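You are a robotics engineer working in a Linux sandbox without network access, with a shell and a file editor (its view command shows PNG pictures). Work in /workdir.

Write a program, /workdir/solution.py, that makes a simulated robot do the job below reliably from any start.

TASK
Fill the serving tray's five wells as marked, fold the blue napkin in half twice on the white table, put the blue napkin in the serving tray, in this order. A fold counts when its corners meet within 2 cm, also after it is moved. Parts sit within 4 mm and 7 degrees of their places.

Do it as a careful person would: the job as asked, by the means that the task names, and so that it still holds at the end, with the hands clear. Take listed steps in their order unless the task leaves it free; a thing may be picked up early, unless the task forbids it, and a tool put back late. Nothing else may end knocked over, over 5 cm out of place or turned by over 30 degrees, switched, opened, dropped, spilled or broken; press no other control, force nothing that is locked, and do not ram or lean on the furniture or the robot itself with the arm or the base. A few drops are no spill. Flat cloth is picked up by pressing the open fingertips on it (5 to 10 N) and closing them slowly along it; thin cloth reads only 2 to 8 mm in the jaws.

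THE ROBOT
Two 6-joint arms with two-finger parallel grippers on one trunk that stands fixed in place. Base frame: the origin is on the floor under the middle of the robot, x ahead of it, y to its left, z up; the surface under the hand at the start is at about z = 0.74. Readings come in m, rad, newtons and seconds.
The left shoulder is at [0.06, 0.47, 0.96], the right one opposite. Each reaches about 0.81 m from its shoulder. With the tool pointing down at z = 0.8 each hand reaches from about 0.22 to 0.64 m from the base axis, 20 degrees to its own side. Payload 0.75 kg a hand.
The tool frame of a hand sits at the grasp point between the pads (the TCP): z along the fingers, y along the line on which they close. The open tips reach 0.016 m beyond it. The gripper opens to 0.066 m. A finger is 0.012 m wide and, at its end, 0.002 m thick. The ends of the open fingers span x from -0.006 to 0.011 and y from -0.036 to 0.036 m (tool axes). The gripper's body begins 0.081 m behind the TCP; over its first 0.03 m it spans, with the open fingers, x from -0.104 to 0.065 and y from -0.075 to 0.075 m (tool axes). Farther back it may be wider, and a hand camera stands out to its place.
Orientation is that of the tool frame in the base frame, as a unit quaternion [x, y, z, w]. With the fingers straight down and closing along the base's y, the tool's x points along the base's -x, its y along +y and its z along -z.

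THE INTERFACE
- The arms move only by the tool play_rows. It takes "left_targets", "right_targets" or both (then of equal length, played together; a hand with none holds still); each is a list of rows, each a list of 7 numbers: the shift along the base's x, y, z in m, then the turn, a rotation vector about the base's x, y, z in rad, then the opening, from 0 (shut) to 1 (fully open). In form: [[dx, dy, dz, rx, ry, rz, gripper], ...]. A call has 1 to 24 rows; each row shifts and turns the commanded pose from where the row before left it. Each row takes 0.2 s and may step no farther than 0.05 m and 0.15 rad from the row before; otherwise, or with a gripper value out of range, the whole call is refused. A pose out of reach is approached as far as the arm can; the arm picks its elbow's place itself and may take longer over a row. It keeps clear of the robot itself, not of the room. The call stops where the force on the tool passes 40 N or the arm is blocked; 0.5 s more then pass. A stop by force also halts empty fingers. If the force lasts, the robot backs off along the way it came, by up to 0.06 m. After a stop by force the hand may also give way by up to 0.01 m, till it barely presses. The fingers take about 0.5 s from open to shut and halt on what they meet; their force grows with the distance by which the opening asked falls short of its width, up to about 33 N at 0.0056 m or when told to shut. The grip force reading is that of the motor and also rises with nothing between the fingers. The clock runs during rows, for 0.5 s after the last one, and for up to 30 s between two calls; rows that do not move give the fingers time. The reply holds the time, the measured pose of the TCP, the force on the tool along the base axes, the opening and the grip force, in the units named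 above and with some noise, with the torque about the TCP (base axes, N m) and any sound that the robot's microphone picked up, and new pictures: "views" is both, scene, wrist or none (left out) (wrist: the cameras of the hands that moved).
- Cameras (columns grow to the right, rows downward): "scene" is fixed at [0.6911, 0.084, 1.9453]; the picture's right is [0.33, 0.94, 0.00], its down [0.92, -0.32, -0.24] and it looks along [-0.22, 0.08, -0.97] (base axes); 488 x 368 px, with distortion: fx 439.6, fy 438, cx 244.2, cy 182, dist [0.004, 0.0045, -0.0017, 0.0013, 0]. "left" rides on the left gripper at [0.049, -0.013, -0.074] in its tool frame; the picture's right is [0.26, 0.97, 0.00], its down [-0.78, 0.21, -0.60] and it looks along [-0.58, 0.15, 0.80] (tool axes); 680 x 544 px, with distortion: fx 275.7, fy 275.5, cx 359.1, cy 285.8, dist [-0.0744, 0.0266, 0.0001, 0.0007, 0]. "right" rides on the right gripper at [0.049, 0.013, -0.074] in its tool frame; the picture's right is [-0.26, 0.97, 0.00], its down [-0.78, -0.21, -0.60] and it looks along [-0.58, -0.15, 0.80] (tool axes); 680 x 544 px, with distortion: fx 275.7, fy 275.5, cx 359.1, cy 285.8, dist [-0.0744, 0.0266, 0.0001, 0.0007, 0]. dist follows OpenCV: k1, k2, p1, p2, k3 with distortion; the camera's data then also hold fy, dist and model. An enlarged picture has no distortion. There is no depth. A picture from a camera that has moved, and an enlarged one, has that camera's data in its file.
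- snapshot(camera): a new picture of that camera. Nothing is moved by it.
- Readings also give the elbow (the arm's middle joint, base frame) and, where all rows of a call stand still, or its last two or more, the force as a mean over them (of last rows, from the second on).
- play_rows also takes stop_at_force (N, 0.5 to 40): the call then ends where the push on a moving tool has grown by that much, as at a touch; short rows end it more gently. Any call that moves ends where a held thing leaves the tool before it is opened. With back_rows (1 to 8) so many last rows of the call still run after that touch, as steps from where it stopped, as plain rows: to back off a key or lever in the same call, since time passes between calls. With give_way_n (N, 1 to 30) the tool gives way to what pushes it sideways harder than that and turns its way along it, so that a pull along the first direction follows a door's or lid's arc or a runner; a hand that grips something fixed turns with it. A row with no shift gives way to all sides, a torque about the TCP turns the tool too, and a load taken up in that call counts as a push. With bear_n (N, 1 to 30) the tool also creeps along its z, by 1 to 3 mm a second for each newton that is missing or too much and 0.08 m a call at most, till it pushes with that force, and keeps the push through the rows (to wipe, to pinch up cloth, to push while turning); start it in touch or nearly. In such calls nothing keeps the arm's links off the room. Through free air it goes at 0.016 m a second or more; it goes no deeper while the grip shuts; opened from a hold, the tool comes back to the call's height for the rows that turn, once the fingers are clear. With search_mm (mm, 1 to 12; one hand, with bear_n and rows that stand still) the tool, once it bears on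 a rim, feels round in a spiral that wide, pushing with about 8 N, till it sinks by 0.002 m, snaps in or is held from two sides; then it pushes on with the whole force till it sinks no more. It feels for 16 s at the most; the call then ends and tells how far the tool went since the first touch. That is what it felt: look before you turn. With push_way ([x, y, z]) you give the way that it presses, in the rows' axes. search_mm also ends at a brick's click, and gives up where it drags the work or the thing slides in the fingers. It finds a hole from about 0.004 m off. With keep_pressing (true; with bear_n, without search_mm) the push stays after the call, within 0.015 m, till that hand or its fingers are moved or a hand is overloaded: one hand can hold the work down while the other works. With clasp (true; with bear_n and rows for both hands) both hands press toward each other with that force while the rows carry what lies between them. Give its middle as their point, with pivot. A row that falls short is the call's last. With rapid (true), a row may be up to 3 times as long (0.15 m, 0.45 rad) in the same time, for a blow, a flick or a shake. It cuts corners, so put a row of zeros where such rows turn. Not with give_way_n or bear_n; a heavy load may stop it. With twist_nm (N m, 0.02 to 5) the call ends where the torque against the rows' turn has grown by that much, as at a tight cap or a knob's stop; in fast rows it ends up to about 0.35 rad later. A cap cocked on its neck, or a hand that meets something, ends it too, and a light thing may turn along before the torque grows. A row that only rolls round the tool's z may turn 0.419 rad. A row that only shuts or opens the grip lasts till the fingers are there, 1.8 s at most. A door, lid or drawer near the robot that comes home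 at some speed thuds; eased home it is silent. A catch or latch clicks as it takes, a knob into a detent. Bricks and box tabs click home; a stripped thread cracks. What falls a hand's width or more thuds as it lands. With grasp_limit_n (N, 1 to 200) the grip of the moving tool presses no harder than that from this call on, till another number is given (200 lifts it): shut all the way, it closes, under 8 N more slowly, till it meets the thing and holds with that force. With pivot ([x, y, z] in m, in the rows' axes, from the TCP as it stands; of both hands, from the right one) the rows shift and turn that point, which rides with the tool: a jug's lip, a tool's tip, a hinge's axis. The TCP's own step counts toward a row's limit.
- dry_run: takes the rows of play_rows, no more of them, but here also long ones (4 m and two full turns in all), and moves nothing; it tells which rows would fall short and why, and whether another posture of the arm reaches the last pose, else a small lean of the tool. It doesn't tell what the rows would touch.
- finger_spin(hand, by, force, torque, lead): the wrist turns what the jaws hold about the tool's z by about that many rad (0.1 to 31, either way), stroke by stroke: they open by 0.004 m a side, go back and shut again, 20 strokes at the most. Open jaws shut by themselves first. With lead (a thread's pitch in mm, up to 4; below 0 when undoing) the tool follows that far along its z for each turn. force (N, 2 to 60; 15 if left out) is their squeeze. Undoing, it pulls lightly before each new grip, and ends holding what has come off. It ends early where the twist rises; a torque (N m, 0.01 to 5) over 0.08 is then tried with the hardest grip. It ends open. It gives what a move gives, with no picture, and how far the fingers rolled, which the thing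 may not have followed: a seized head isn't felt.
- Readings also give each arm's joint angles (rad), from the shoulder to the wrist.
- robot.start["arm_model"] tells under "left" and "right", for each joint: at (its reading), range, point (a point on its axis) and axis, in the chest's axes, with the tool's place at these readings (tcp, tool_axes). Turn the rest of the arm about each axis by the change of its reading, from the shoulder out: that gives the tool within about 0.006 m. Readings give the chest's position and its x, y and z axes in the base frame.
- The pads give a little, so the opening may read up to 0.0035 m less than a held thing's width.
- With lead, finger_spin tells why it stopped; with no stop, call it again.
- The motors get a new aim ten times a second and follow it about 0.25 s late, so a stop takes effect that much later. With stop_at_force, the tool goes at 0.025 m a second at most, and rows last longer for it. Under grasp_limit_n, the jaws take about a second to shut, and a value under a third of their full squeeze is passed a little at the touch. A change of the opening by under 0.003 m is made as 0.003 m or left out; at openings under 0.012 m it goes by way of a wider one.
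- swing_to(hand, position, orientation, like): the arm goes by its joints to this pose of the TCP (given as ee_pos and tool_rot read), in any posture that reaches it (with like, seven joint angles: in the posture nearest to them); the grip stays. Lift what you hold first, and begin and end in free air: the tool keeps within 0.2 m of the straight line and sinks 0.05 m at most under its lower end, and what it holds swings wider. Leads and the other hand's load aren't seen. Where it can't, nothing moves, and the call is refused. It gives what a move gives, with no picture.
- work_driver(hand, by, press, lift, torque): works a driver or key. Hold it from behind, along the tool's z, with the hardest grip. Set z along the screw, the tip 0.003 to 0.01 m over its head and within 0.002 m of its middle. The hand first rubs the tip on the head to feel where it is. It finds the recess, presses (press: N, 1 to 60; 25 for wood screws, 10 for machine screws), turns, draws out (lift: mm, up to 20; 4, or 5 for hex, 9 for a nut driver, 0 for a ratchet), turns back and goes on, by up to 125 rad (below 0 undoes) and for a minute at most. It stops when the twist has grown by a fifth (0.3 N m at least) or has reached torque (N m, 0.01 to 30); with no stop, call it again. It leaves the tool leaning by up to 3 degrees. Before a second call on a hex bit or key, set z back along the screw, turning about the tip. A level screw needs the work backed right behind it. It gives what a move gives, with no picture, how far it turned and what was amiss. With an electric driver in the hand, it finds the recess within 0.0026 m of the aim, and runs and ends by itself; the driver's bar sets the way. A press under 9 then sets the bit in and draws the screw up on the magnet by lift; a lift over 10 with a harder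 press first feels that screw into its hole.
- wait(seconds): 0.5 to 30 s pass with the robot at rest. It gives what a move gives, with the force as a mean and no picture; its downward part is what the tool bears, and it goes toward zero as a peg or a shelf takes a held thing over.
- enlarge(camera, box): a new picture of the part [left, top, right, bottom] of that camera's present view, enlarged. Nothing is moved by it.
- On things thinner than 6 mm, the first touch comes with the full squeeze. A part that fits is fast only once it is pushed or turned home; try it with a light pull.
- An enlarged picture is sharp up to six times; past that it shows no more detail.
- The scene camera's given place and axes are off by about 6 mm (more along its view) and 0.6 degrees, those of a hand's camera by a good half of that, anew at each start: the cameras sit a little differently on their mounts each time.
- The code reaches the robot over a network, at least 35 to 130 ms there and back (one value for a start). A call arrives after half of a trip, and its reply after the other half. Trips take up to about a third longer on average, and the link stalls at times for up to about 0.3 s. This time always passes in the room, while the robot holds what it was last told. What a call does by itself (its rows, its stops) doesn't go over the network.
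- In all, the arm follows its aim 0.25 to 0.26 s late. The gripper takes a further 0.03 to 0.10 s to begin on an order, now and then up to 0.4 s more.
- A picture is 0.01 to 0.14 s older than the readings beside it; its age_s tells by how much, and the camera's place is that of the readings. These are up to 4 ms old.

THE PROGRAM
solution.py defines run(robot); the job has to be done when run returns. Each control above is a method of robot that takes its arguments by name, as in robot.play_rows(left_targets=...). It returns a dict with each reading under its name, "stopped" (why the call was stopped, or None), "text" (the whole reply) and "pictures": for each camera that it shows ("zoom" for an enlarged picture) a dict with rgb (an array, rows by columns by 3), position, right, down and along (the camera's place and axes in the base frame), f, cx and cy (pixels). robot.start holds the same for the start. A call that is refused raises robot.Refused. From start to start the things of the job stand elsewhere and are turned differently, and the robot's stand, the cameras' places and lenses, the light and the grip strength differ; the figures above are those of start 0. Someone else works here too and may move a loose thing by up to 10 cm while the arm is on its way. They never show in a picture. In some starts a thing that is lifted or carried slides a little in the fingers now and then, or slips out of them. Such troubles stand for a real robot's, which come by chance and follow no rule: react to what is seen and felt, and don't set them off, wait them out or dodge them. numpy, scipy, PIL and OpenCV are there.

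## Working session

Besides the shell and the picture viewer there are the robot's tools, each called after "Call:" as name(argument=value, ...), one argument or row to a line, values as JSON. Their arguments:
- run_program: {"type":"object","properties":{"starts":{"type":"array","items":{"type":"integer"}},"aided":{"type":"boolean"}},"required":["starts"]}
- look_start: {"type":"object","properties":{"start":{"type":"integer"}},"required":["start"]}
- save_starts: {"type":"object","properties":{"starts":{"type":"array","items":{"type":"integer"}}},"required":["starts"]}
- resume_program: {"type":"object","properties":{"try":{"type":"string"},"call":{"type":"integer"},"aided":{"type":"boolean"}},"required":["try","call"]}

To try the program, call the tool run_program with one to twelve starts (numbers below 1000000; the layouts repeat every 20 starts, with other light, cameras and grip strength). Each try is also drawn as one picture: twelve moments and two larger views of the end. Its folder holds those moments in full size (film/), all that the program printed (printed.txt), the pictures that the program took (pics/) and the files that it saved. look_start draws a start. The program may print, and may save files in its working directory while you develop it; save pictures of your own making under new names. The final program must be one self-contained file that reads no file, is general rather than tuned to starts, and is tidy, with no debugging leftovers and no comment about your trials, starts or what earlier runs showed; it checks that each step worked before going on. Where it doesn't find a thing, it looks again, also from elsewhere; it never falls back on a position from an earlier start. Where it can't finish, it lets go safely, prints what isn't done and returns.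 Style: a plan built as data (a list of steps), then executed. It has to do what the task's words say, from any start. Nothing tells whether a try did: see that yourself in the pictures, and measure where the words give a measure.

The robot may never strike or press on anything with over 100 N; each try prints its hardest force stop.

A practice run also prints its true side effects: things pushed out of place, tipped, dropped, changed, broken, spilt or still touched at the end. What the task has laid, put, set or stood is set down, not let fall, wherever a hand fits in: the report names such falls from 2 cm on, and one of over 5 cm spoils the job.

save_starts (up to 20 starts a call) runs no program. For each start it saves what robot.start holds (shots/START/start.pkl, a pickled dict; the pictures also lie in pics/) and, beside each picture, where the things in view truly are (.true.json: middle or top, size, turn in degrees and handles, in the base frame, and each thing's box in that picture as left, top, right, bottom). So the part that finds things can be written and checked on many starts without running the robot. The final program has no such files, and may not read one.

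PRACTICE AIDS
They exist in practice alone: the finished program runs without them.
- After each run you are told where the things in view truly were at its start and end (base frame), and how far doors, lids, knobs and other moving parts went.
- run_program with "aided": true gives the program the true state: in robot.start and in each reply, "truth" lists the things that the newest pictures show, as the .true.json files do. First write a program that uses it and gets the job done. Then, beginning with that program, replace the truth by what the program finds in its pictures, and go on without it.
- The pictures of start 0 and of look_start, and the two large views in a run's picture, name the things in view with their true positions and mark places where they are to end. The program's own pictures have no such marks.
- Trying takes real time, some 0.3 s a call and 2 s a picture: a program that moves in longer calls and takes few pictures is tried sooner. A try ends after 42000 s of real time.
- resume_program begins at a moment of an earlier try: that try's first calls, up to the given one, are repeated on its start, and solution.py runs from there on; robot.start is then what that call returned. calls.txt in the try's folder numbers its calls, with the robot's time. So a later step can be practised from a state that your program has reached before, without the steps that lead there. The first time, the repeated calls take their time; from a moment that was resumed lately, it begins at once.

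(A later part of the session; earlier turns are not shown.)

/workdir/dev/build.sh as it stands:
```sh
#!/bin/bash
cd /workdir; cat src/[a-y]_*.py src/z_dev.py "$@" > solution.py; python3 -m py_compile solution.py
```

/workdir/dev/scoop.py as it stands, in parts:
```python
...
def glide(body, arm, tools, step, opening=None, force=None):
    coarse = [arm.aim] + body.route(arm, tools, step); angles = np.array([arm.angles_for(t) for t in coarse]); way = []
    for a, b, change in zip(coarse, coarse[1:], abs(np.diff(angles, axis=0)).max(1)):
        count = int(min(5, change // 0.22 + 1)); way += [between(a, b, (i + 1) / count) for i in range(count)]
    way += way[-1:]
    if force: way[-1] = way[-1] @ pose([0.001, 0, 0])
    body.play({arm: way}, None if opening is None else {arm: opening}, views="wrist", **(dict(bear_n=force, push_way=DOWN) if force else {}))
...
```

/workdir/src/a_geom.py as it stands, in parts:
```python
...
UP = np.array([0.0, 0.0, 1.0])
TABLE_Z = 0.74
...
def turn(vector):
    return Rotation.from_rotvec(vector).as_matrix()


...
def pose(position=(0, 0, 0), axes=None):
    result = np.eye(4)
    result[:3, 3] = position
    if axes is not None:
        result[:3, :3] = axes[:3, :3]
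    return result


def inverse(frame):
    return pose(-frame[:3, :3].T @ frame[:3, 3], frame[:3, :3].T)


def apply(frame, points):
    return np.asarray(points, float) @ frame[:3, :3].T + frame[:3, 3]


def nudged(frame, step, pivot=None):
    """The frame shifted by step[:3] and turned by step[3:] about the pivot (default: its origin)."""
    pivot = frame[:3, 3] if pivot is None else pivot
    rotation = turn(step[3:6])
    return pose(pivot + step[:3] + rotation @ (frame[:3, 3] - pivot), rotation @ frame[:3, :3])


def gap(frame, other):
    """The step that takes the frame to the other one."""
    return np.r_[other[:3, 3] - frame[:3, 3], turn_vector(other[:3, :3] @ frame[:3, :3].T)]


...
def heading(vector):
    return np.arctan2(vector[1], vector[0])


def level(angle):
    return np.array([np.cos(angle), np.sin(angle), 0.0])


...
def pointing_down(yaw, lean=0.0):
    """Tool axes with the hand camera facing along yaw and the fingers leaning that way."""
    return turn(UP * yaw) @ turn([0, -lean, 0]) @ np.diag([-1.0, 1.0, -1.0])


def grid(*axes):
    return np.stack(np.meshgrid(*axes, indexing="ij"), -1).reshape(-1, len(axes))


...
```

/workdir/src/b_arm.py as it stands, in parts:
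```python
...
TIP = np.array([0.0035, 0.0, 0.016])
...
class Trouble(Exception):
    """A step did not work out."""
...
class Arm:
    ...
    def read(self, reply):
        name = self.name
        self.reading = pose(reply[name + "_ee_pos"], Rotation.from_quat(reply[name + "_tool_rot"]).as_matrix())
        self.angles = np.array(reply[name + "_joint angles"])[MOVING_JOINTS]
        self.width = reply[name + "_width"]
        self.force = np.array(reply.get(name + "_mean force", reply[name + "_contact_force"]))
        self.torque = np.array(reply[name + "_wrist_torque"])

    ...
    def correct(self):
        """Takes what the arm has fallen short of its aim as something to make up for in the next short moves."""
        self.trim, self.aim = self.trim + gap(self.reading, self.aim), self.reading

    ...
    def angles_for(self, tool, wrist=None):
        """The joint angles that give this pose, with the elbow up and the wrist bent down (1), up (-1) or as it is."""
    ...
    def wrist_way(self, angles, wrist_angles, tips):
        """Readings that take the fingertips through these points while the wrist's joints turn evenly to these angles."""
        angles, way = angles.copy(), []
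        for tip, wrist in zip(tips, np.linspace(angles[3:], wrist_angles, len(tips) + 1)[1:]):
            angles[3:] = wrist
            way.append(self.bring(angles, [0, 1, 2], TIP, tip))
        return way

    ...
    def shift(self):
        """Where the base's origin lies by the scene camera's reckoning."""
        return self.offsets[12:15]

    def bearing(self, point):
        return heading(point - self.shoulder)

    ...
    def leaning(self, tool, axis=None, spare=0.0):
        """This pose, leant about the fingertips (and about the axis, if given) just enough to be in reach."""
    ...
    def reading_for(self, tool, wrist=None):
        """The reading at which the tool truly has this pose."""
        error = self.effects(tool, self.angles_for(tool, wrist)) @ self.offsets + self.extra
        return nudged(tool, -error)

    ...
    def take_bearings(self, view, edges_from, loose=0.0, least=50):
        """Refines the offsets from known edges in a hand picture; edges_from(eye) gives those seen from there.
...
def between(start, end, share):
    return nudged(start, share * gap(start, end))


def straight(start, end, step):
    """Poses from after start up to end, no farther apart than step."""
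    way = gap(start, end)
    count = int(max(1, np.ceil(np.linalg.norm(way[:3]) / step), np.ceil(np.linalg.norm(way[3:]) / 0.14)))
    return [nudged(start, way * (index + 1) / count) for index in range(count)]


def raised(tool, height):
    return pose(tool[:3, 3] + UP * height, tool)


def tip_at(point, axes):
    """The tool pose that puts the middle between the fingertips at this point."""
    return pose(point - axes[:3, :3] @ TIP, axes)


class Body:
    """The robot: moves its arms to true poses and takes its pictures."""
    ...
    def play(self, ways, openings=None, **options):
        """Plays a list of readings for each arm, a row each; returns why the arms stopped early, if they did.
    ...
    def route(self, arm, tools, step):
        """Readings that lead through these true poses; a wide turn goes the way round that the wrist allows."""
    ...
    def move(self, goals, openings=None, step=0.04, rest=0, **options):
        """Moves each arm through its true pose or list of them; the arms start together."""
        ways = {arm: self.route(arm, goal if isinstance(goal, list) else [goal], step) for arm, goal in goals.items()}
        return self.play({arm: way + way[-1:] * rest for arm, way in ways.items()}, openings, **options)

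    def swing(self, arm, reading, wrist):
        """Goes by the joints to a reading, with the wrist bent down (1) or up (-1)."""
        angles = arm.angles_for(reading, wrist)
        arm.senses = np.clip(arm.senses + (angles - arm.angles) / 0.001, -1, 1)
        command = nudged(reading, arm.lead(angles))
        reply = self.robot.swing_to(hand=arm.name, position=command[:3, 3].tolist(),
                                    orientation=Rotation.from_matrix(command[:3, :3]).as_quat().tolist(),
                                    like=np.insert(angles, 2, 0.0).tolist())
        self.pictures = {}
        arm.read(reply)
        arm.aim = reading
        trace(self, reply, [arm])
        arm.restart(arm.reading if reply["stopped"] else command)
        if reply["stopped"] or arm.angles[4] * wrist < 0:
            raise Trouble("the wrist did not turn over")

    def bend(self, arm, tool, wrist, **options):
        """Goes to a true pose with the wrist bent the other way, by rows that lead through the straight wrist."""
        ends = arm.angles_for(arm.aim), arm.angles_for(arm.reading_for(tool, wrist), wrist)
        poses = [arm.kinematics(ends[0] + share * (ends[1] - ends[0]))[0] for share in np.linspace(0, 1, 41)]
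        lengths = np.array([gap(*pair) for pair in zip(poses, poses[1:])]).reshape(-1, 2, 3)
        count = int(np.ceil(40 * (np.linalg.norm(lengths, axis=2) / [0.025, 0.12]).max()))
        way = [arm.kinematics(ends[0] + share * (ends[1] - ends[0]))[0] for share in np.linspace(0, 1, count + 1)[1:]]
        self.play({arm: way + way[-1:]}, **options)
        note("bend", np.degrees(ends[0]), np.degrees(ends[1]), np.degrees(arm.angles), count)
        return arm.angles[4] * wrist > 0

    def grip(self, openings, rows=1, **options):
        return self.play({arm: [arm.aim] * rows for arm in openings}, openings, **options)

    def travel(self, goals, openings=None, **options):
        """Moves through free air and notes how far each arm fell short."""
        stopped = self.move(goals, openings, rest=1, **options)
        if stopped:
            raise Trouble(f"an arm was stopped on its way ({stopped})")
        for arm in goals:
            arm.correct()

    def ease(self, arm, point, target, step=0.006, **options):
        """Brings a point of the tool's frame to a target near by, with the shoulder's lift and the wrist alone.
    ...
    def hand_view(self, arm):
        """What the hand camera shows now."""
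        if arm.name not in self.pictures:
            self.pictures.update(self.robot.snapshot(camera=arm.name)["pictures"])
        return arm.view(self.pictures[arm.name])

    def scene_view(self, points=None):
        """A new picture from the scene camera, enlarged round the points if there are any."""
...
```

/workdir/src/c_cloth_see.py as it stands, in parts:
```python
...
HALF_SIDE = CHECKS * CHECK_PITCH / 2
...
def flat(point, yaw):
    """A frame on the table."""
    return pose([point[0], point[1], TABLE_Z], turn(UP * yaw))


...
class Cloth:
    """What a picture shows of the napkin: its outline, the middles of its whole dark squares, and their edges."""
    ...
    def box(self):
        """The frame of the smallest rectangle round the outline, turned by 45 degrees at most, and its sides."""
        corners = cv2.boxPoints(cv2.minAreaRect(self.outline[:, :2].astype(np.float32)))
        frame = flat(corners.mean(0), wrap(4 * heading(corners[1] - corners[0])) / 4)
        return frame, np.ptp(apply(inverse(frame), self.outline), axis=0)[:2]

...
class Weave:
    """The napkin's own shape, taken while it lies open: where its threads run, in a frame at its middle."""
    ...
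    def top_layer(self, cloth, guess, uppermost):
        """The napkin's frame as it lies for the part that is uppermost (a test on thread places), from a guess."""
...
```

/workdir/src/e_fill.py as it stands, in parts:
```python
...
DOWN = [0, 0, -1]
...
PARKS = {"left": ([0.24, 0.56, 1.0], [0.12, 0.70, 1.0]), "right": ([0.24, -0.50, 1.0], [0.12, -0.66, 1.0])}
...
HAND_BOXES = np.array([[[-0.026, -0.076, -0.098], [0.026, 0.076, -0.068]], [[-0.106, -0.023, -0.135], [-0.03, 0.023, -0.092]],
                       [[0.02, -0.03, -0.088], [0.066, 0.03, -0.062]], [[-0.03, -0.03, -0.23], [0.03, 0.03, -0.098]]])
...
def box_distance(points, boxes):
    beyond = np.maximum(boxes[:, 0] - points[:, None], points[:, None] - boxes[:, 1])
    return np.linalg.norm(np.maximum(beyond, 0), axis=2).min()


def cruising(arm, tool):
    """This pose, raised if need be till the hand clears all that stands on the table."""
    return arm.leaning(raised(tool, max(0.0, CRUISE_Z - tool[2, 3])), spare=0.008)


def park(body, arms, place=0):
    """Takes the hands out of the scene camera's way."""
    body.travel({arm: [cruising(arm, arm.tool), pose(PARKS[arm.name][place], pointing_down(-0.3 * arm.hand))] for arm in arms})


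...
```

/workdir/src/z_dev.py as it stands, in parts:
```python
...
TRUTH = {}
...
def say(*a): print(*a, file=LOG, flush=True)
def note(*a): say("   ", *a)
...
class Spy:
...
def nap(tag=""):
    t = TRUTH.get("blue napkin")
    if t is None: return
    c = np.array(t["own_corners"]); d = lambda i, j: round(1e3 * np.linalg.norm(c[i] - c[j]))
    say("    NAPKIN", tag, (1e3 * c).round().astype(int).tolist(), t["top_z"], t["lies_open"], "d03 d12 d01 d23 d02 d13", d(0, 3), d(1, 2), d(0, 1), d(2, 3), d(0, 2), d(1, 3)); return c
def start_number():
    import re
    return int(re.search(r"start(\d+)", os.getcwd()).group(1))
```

```bash
cd /workdir && cat > src/f_fold.py <<'E'


# ---------------------------------------------------------------- folding the napkin

# A pinch: the tool's pose as the open fingertips meet the table, and how far the hand shifts while they shut.
Pinch = namedtuple("Pinch", "tool opening sweep")
X, Y = np.eye(3)[:2]
CREASE_X = 0.364
HANGING = 0.1575


def see_napkin(body, low, high, height):
    """The napkin in an enlarged scene picture of this part of the table, taken to lie at this height."""
    view = body.scene_view(grid([low[0], high[0]], [low[1], high[1]], [TABLE_Z]))
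    return Cloth(view, TABLE_Z + height, (np.subtract(low, 0.06), np.add(high, 0.06)))


def on_table(point):
    return np.r_[point[:2], TABLE_Z]


def border(outline, point, outward, width=0.008):
    """The outline's outermost place on the line through the point."""
    offsets = outline - point
    reach = offsets[abs(offsets @ np.cross(UP, outward)) < width] @ outward
    if not len(reach):
        raise Trouble("the napkin's border is hidden")
    return point + outward * np.median(reach[reach > reach.max() - 0.006])


def scooping(tip, way, lean, opening):
    """The tool with one finger under the other and the lower one's tip at this point, leant to point along the heading way."""
    tilt = turn(np.cross(level(way), UP) * lean)
    return tip_at(tip + tilt @ level(way) * opening / 2, tilt @ pointing_down(way - np.pi / 2))


def lower_tip(arm):
    return apply(arm.tool, TIP - Y * arm.width / 2)


def nip(anchor, outward, opening, lean=0.0):
    """A pinch in which one finger stays on the cloth at the anchor and the other one sweeps the border up against it."""
    axes = pointing_down(heading(outward) - np.pi / 2, lean)
    return Pinch(tip_at(on_table(anchor) + outward * opening / 2 + UP * 0.006 * np.sin(lean), axes), opening, -outward * opening / 2)


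def pinch(body, edges, pinches, force, hover):
    """Takes the hands' bearings from the edges, presses the open fingertips on the cloth and shuts them along it."""
    openings = {arm: each.opening for arm, each in pinches.items()}
    overs = {arm: arm.leaning(raised(each.tool @ pose(-0.05 * UP), 0.045), each.tool[:3, 1], 0.006) for arm, each in pinches.items()}
    body.travel({arm: [cruising(arm, arm.tool), over] for arm, over in overs.items()}, openings, views="wrist")
    goals = {}
    for arm, each in pinches.items():
        arm.take_bearings(body.hand_view(arm), lambda eye: edges)
        out = level(arm.bearing(each.tool[:3, 3]))
        give = np.r_[-(0.0015 + 0.00045 * force) * out, 0.016 * np.cross(UP, out)]
        goals[arm] = raised(nudged(each.tool, give, apply(each.tool, TIP)), hover)
    body.travel({arm: raised(goal, 0.01) for arm, goal in goals.items()})
    for arm, goal in goals.items():
        body.ease(arm, TIP, apply(goal, TIP))
        note("hover", arm.name, 1e3 * (apply(arm.tool, TIP) - apply(goal, TIP)), np.degrees(gap(goal, arm.tool)[3:]))
    body.grip(openings, rows=6 + int(hover / 0.003), bear_n=force, push_way=DOWN, views="wrist")
    for arm, each in pinches.items(): note("pressed", arm.name, 1e3 * (apply(arm.tool, TIP) - apply(each.tool, TIP)), np.degrees(gap(each.tool, arm.tool)[3:]))
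    widths = {arm: [*np.linspace(opening, 0.013, 11)[1:], 0.0, 0.0, 0.0, 0.0] for arm, opening in openings.items()}
    ways = {arm: [pose(arm.aim[:3, 3] + each.sweep * (1 - width / each.opening), arm.aim) for width in widths[arm]]
            for arm, each in pinches.items()}
    body.play(ways, widths, bear_n=force, push_way=DOWN, views="wrist")
    for arm, each in pinches.items(): note("closed", arm.name, 1e3 * (apply(arm.tool, TIP) - apply(each.tool, TIP) - each.sweep), "WIDTH", round(1e3 * arm.width, 1))
    nap("closed")


def let_go(body, arm, outward, opening, wipe=0.0):
    """Opens the hand so that the finger on the cloth's side stays and the held tail can fall outward; then lifts it."""
    apart = arm.tool[:3, 1] * np.sign(arm.tool[:3, 1] @ outward)
    widths = np.linspace(0.014, opening, 4)
    tools = [pose(arm.tool[:3, 3] + apart * width / 2, arm.tool) for width in widths]
    body.play({arm: [arm.reading_for(tool) for tool in tools]}, {arm: widths}, views="wrist")
    nap("opened")
    away = pose(tools[-1][:3, 3] + outward * wipe + UP * (0.004 + wipe / 3), arm.tool)
    body.move({arm: [arm.leaning(raised(away, height), spare=0.004) for height in (0.0, 0.03, 0.08)]}, step=0.02, views="wrist")


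def fold_once(body, cloth, weave, left_y):
    """Hangs the napkin by the middles of its sides and lays it down doubled, with the crease toward the robot.

    The left hand turns its wrist over on the way, and stays with its lower finger under the crease's end at left_y.
    """
    left, right = body.left, body.right
    points = {left: apply(weave.frame, weave.at(V["shift"], HALF_SIDE - 0.024)), right: apply(weave.frame, weave.at(0, 0.018 - HALF_SIDE))}
    line = points[left] - points[right]
    spots = {}
    for arm, point in points.items():
        tool = tip_at(point, pointing_down(heading(line * arm.hand)))
        spots[arm] = arm.leaning(tool, tool[:3, 1], 0.012)
    pinch(body, cloth.edges, {left: Pinch(spots[left], V["opening1"], 0), right: Pinch(spots[right], 0.047, 0)}, 4, 0.01)
    origin = flat(points[left], heading(line) - np.pi / 2)

    def hands(frame):
        return {arm: arm.leaning(frame @ inverse(origin) @ spot, spare=0.012) for arm, spot in spots.items()}

    def above(ahead, height, roll=0.0):
        return pose([CREASE_X + ahead, left_y, TABLE_Z + height] + left.shift * [1, 1, 0], turn(-Y * roll))

    body.travel({arm: raised(arm.tool, 0.04) for arm in spots}, step=0.02, views="wrist")
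    if min(arm.width for arm in spots) < 0.0012:
        raise Trouble("a pinch did not catch the napkin")
    run = 1.18 * HANGING + 0.03
    top, start = pose(origin[:3, 3] - 0.02 * X + UP * (HANGING + 0.024), origin), above(run, HANGING + 0.024, 0.13)
    poses = [hands(frame) for frame in [between(origin, top, 0.5), top] + [between(top, start, k / 4) for k in range(1, 5)]]
    body.move({arm: [each[arm] for each in poses] for arm in spots}, step=0.025, rest=2)
    nap("hanging")
    frames = [start]
    for frame in (above(run / 2 + 0.015, HANGING / 2 + 0.02, 0.2), above(0.03, 0.018, 0.26), above(0, 0.009, 0.26)):
        frames += straight(frames[-1], frame, 0.018)
    poses = [hands(frame) for frame in frames]
    tips = np.array([apply(each[left], TIP) for each in poses])
    last = left.reading_for(scooping(tips[-1], SCOOP_WAYS[0], np.radians(44), 0), -1)
    tips += np.linspace(apply(left.aim, TIP) - tips[0], apply(last, TIP) - tips[-1], len(tips))
    wrist = left.angles_for(last, -1)[3:]
    way = left.wrist_way(left.angles_for(left.aim), [wrist[0], 0.2, wrist[2]], [tips[0]] * 10)
    body.play({left: way + way[-1:]})
    over = left.wrist_way(left.angles_for(way[-1], 1), [wrist[0], -0.2, wrist[2]], [tips[0]] * 2)[-1]
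    body.swing(left, over, -1)
    nap("swung")
    way = left.wrist_way(left.angles_for(over, -1), wrist, tips[1:])
    body.play({left: way + way[-1:], right: [right.reading_for(each[right]) for each in poses[1:]]}, views="wrist")
    nap("laid")
    if left.angles[4] > 0:
        raise Trouble("the left wrist did not stay turned over")
    body.move({right: raised(right.tool, 0.003)}, {right: 0.02}, rest=1)
    away = [hands(above(*place))[right] for place in ((-0.022, 0.02, 0.13), (-0.03, 0.05), (-0.02, 0.1))]
    body.move({right: away + [pose([0.27, -0.36, 0.96], pointing_down(0.6))]}, step=0.025)


SCOOP_WAYS = np.radians([-42, -50, -86])
SCOOP_LEAN, SCOOP_OPENING, HOLD_LEAN = np.radians(57), 0.055, np.radians(47)


def strip_frame(strip, weave):
    """The napkin's frame as it lies for the upper layer after the first fold."""
    frame, sides = strip.box()
    guess = frame @ pose([sides[0] / 2 - HALF_SIDE - 0.004, 0, 0])
    return weave.top_layer(strip, guess, lambda threads: threads[:, 0] > 0.05)


def take_open_corner(body, weave, frame):
    """Slides the left hand's lower finger along under the strip's end and shuts on both layers near the open corner."""
    arm, opening = body.left, SCOOP_OPENING
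    first, (plough, last) = SCOOP_WAYS[0], SCOOP_WAYS[1:] + heading(frame[:3, 0])
    start = lower_tip(arm)
    low = on_table(start) + UP * V["low"] + 0.006 * level(first)
    goal = on_table(apply(frame, weave.at(HALF_SIDE - V["from"], HALF_SIDE - V["depth"]))) + UP * V["low"]
    widths = np.linspace(0.0, opening, 6)[1:]
    tools = [scooping(start + (low - start) * share, first, np.radians(44) + np.radians(13) * share ** 2, opening * share) for share in widths / opening]
    body.play({arm: [arm.reading_for(tool) for tool in tools + tools[-1:]]}, {arm: [0.0, *np.maximum(widths, 0.013)]}, views="wrist")
    state("open", arm, low, frame)
    arm.correct()
    turned = low + 0.3 * (goal - low) + 0.35 * frame[:3, 1] * ((goal - low) @ frame[:3, 1])
    body.glide(arm, [scooping(low + share * (turned - low), first + share * (plough - first), SCOOP_LEAN, opening) for share in np.linspace(0.2, 1, 5)]
               + [scooping((turned + goal) / 2, plough, SCOOP_LEAN, opening), scooping(goal, plough, SCOOP_LEAN, opening)], 0.008, views="wrist")
    state("slid", arm, goal, frame)
    body.glide(arm, [scooping(goal, way, SCOOP_LEAN, opening) for way in np.linspace(plough, last, 8)[1:]], 0.01, views="wrist")
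    state("round", arm, goal, frame)
    widths, shares = [*np.linspace(opening, 0.013, 5)[1:], 0.0, 0.0, 0.0], [0.3, 0.55, 0.8, 1, 1, 1, 1]
    tools = [scooping(goal + UP * share * (0.011 - V["low"]), last, SCOOP_LEAN + share * (HOLD_LEAN - SCOOP_LEAN), width) for share, width in zip(shares, widths)]
    body.play({arm: [arm.reading_for(tool) for tool in tools]}, {arm: widths}, views="wrist")
    state("shut", arm, goal, frame)


def fold_again(body, weave, frame):
    """With the open corner in the left hand, nips the closed one with the right and lays that end on the other."""
    left, right = body.left, body.right
    strip = see_napkin(body, (0.28, -0.34), (0.6, 0.14), 0.0035)
    frame = weave.top_layer(strip, frame, lambda threads: threads[:, 0] > 0.05)
    across, along = frame[:3, 0], frame[:3, 1]
    nose = border(strip.outline, apply(frame, weave.at(0, HALF_SIDE - 0.045)), -across, 0.015)
    corner = nose + 0.045 * along
    local = apply(inverse(frame), strip.edges.points)
    edges = strip.edges[(local[:, 0] > 0.05) & (np.linalg.norm(strip.edges.points - lower_tip(left), axis=1) > 0.06)]
    state("seen", left, apply(frame, weave.at(HALF_SIDE, HALF_SIDE)), frame); note("nose in frame", 1e3 * apply(inverse(frame), nose))
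    outward = level(heading(along) + np.radians(V["yaw"]))
    pinch(body, edges, {right: nip(corner + V["nip"][0] * across - V["nip"][1] * along, outward, V["nip"][2], np.radians(44))}, 3, 0.016)
    tips = {arm: on_table(apply(arm.tool, TIP)) for arm in (left, right)}
    held = apply(frame, weave.at(HALF_SIDE, HALF_SIDE)) - tips[left]
    origin = flat(tips[left], heading(across))
    holds = {arm: inverse(origin) @ tip_at(tips[arm] + (arm is right) * V["slack"] * across, arm.tool) for arm in tips}

    def carry(frames, step, **options):
        body.travel({arm: [arm.leaning(each @ hold, spare=0.004) for each in frames] for arm, hold in holds.items()}, step=step, **options)
        hands(body)

    carry([origin @ pose([0, 0, 0.05])], 0.02, views="wrist")
    spread("lifted", frame)
    if min(left.width, right.width) < 0.001:
        raise Trouble("a corner was not caught")
    top = pose([origin[0, 3], V["top_y"] + left.shift[1], TABLE_Z + V["top_h"]])
    carry([origin @ pose([0, 0.01, 0.11]), top], 0.025, views="both")
    drawn = see_napkin(body, (0.28, -0.16), (0.6, 0.2), 0.0035)
    far_end = drawn.outline[drawn.outline[:, 1] < drawn.outline[:, 1].min() + 0.06]
    guess = flat([far_end[:, 0].max() - HALF_SIDE - 0.003, far_end[:, 1].min() + HALF_SIDE + 0.005], 0.0)
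    moved = weave.top_layer(drawn, guess, lambda threads: (threads[:, 0] > 0.05) & (threads[:, 1] < -0.06))
    edges = strip.edges[(local[:, 0] > 0.04) & (local[:, 1] < -0.07)].moved(moved @ inverse(frame))

    def laid(back, height):
        end = apply(moved, weave.at(HALF_SIDE, -HALF_SIDE))
        return flat(end, heading(moved[:3, 0])) @ pose([-held @ across + V["aside"], V["tail"] + back, height])

    state("drawn", left, apply(moved, weave.at(HALF_SIDE, -HALF_SIDE)), moved)
    carry([top @ pose([0, -0.045, -0.012]), laid(0.075, V["mid_h"]), laid(0.035, 0.07)], 0.02, views="both")
    slid = left.take_bearings(body.hand_view(left), lambda eye: edges, 0.006, 25)
    moved = moved if slid is None else slid @ moved
    state("low", left, apply(moved, weave.at(HALF_SIDE, -HALF_SIDE)), moved)
    carry([laid(0.012, 0.033), laid(0, V["lay_h"])], 0.012, views="both")
    state("laid", left, apply(moved, weave.at(HALF_SIDE, -HALF_SIDE)), moved)
    let_go(body, right, -moved[:3, 1], V["open_r"], V["wipe"])
    body.move({right: pose(PARKS["right"][0], pointing_down(-0.3))})
    spread("right off", moved)
    let_go(body, left, -moved[:3, 1], 0.046, V["wipe"])
    spread("left off", moved)
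    over = pose([0.36, 0.25, 1.0], pointing_down(-1.6))
    body.swing(left, left.reading_for(over, 1), 1)
    park(body, [left])
E
python3 - <<'E'
import re
p='/workdir/src/b_arm.py'; s=open(p).read()
s=s.replace('''    def swing(self, arm, reading, wrist):''','''    def glide(self, arm, tools, step, **options):
        """Moves through true poses near the straight wrist, in more rows where the joints have to turn fast."""
        coarse = [arm.aim] + self.route(arm, tools, step)
        changes = abs(np.diff([arm.angles_for(tool) for tool in coarse], axis=0)).max(1)
        way = [between(start, end, share) for start, end, change in zip(coarse, coarse[1:], changes)
               for share in np.linspace(0, 1, int(min(5, change // 0.22 + 1)) + 1)[1:]]
        stopped = self.play({arm: way + way[-1:]}, **options)
        arm.correct()
        return stopped

    def swing(self, arm, reading, wrist):''')
i=s.index('    def bend(self'); j=s.index('    def grip(self'); s=s[:i]+s[j:]
open(p,'w').write(s)
E
cat >> src/z_dev.py <<'E'
V = {}
SEEN = [np.eye(3)[:2]]
def corners(): return np.array(TRUTH["blue napkin"]["own_corners"])
def seen_corners():
    c = corners(); return np.c_[np.c_[c[:, :2], np.ones(4)] @ SEEN[0].T, c[:, 2]]
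def map_truth(weave):
    if not TRUTH: return
    seen = apply(weave.frame, weave.at(HALF_SIDE * np.array([-1, -1, 1, 1]), HALF_SIDE * np.array([1, -1, -1, 1])))[:, :2]
    SEEN[0] = cv2.estimateAffinePartial2D(corners()[:, :2], seen, method=cv2.LMEDS)[0]
    note("truth map residual", 1e3 * (seen_corners()[:, :2] - seen).ravel())
def ints(x): return np.round(1e3 * np.asarray(x)).astype(int).tolist()
def state(tag, arm, goal, frame):
    if not TRUTH: return
    axes = frame[:3, :3].T
    say("AT", tag, "tip off", ints(axes @ (lower_tip(arm) - goal)), "corners from goal", ints((seen_corners() - on_table(goal)) @ axes.T), "top", TRUTH["blue napkin"]["top_z"], "w", round(1e3 * arm.width, 1))
def spread(tag, frame=np.eye(4)):
    if not TRUTH: return
    c = seen_corners(); w = np.linalg.norm(c[:, None] - c, axis=2).max()
    say("SPREAD", tag, round(1e3 * w), ints((c - on_table(c[1:3].mean(0))) @ frame[:3, :3]), "at", ints(c[1:3].mean(0)[:2]), "top", TRUTH["blue napkin"]["top_z"], TRUTH["blue napkin"]["lies_open"])
def hands(body):
    B = np.r_[HAND_BOXES, [[[-0.027, -0.06, -0.068], [0.027, 0.06, -0.04]]]]; P = np.concatenate([grid(*np.linspace(lo, hi, 5).T) for lo, hi in B]); a, b = body.left.tool, body.right.tool
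    note("hands", round(1e3 * min(box_distance(apply(inverse(a) @ b, P), B), box_distance(apply(inverse(b) @ a, P), B))), ints(apply(b, TIP) - apply(a, TIP)), np.degrees(body.left.angles[3:]).round(), np.degrees(body.right.angles[3:]).round())
E
cat > dev/e16.py <<'E'
STARTS = [1, 2, 3, 5, 7, 8, 9, 10, 11, 12, 15, 19]
def move_test(body, kind, high, tag):
    L = body.left
    c = see_napkin(body, (0.28, -0.16), (0.62, 0.22), 0.008); spread("before " + tag); frame, sides = c.box(); note("stack", ints(frame[:2, 3]), ints(sides))
    out = frame[:3, 1]; nose = border(c.outline, frame[:3, 3], out, 0.03)
    edges = c.edges[(c.edges.points - nose) @ out < -0.05]
    if kind == "wide": p = Pinch(tip_at(on_table(nose - 0.02 * out), pointing_down(heading(-out))), 0.064, 0)
    else: p = nip(nose - kind * out, out, min(0.064, kind + 0.018))
    pinch(body, edges, {L: p}, 4, 0.022)
    spot = on_table(apply(L.tool, TIP)); axes = L.tool[:3, :3]
    def at(s, h): return L.leaning(tip_at(spot + s * out + UP * h, axes), spare=0.008)
    if high < 0.15:
        body.travel({L: [at(0.005, 0.03), at(0.015, high)]}, step=0.015, views="both"); spread("up"); body.scene_view(grid([0.28, 0.62], [-0.1, 0.25], [TABLE_Z]))
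        body.travel({L: [at(0.03, high), at(0.05, 0.03), at(0.055, 0.012)]}, step=0.012, views="both")
    else:
        body.travel({L: [at(-0.01, 0.06), at(-0.08, high)]}, step=0.025, views="both"); spread("up")
        body.travel({L: [at(-0.24, high)]}, step=0.025, views="both"); body.scene_view(grid([0.28, 0.62], [-0.25, 0.1], [TABLE_Z]))
        body.travel({L: [at(-0.225, 0.165), at(-0.13, 0.09), at(-0.06, 0.03), at(-0.04, 0.012)]}, step=0.018, views="both")
    spread("down"); let_go(body, L, out, 0.045); park(body, [L]); spread("after " + tag)
def trial(robot):
    s = start_number(); body = Body(Spy(robot)); k = STARTS.index(s)
    V.update({"shift": (0.0, -0.0075)[k % 2], "opening1": (0.047, 0.062)[k % 2], "low": (0.007, 0.009)[k // 2 % 2], "from": 0.042, "depth": 0.023,
              "yaw": (30, 30, 78)[k % 3], "nip": ((0.016, 0.024, 0.045), (0.012, 0.018, 0.040), (0.018, 0.016, 0.036))[k % 3], "slack": 0.002,
              "top_y": 0.14, "top_h": 0.19, "mid_h": (0.12, 0.105)[k // 6], "aside": 0.0, "tail": 0.036, "lay_h": 0.014, "open_r": 0.04, "wipe": (0.0, 0.02)[k // 3 % 2]})
    say("VARIANT", V)
    park(body, body.arms.values())
    cloth = see_napkin(body, (0.24, -0.34), (0.72, 0.24), 0.0015); weave = Weave(cloth); map_truth(weave)
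    fold_once(body, cloth, weave, 0.045)
    strip = see_napkin(body, (0.28, -0.34), (0.6, 0.14), 0.0035); frame = strip_frame(strip, weave); spread("fold1", frame)
    note("noses", [ints(apply(inverse(frame), border(strip.outline, apply(frame, weave.at(0, y)), -frame[:3, 0], 0.015))[0]) for y in (0.12, 0.06, 0, -0.06, -0.14)])
    take_open_corner(body, weave, frame)
    fold_again(body, weave, frame)
    kind = (0.04, 0.03, "wide")[k // 2 % 3]; say("KIND", kind)
    move_test(body, kind, 0.07, "low")
    move_test(body, kind, 0.21, "high")
    see_napkin(body, (0.28, -0.16), (0.62, 0.22), 0.008)
E
dev/build.sh dev/e16.py; cat dev/t20.py | head -30; cat dev/util.py
```

```text
import sys; sys.path.insert(0,'dev')
import numpy as np, offl, fake, util, glob
S=offl.load('dev/base.py','dev/scoop.py','dev/ear2.py','dev/optb.py','dev/e13.py')
S.Arm.take_bearings=lambda *a,**k: True; S.start_number=lambda:int(sys.argv[1]); S.held=lambda *a:True
z=sorted(glob.glob('runs/023_start2/pics/*zoom.png'))
f=fake.Fake(S,2,[z[0],(z[1],(0,-0.05)),(z[2],(0,0.0,1)),(z[3],(0,0.09,1))])
S.TRUTH['blue napkin']=util.truth(2)['blue napkin']
look=S.look
def look2(body,tag,*a):
    c=look(body,tag,*a); T=S.TRUTH['blue napkin']
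    if tag=='fold1': T['own_corners']=[[.53,.074,.741],[.53,-.289,.741],[.53,-.298,.741],[.53,.066,.741]]
    if tag=='drawn': T['own_corners']=[[.53,.015,.9],[.51,-0.015,.741],[.51,-.025,.741],[.53,.005,.9]]
    return c
S.look=look2; S.trace=lambda b,r,p: print(f.n,round(r['t'],1),[(a.name,(1e3*S.rear_tip(a)).round(),np.degrees(a.angles).round()) for a in p])
S.say=lambda *a:None if a[0] in('AT','SPREAD') or 'NAPKIN' in a[0] else print(*a)
fe=S.find_ear; S.find_ear=lambda *a: fe(*a)[:2]+(1,)
S.trial(f)
import json, pickle, numpy as np, cv2
np.set_printoptions(precision=4,suppress=True,linewidth=200)
def loadpic(path):
    path=path[:-4] if path.endswith('.png') else path
    p=json.load(open(path+'.json'))
    for k in ('position','right','down','along','dist'):
        if k in p: p[k]=np.array(p[k],float)
    p['rgb']=cv2.imread(path+'.png')[:,:,::-1].copy()
    return p
def start(s): return pickle.load(open(f'/workdir/shots/{s}/start.pkl','rb'))
def truth(s):
    T={}
    for t in json.load(open(f'/workdir/shots/{s}/pics/000_scene.true.json'))['things']: T.setdefault(t['name'],t)
    return T
def proj(p,X):
    X=np.asarray(X,float); d=X-p['position']
    z=d@p['along']; x=d@p['right']/z; y=d@p['down']/z
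    if 'dist' in p:
        k1,k2,p1,p2,k3=p['dist']; r=x*x+y*y; g=1+r*(k1+r*(k2+r*k3))
        x,y=x*g+2*p1*x*y+p2*(r+2*x*x), y*g+p1*(r+2*y*y)+2*p2*x*y
    return np.stack([p['f']*x+p['cx'],p.get('fy',p['f'])*y+p['cy']],-1)
def ortho(p,c,yaw,z,xr,yr,res):
    a=np.radians(yaw); u=np.arange(xr[0],xr[1],res); v=np.arange(yr[1],yr[0],-res)
    U,V=np.meshgrid(u,v)
    X=np.stack([c[0]+U*np.cos(a)-V*np.sin(a),c[1]+U*np.sin(a)+V*np.cos(a),U*0+z],-1)
    m=proj(p,X).astype(np.float32)
    return cv2.remap(p['rgb'],m[...,0],m[...,1],cv2.INTER_CUBIC)
def scatter(x,y,c=None,title='',w=320,h=300):
    im=np.full((h,w,3),255,np.uint8);x=np.array(x);y=np.array(y)
    fx=lambda v:int(30+(v-x.min())/(np.ptp(x)+1e-12)*(w-40));fy=lambda v:int(h-25-(v-y.min())/(np.ptp(y)+1e-12)*(h-50))
    cv2.line(im,(fx(0),0),(fx(0),h),(200,200,200));cv2.line(im,(0,fy(0)),(w,fy(0)),(200,200,200))
    pal=[(255,0,0),(0,0,255),(0,160,0),(200,0,200),(0,160,200),(100,100,100),(0,0,0)]
    for i in range(len(x)): cv2.circle(im,(fx(x[i]),fy(y[i])),2,pal[int(c[i])%7] if c is not None else pal[0],-1)
    cv2.putText(im,f'{title} y[{y.min():.3g},{y.max():.3g}]',(2,12),0,0.42,(0,0,0));cv2.putText(im,f'x[{x.min():.3g},{x.max():.3g}]',(2,h-5),0,0.42,(0,0,0))
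    return im
```

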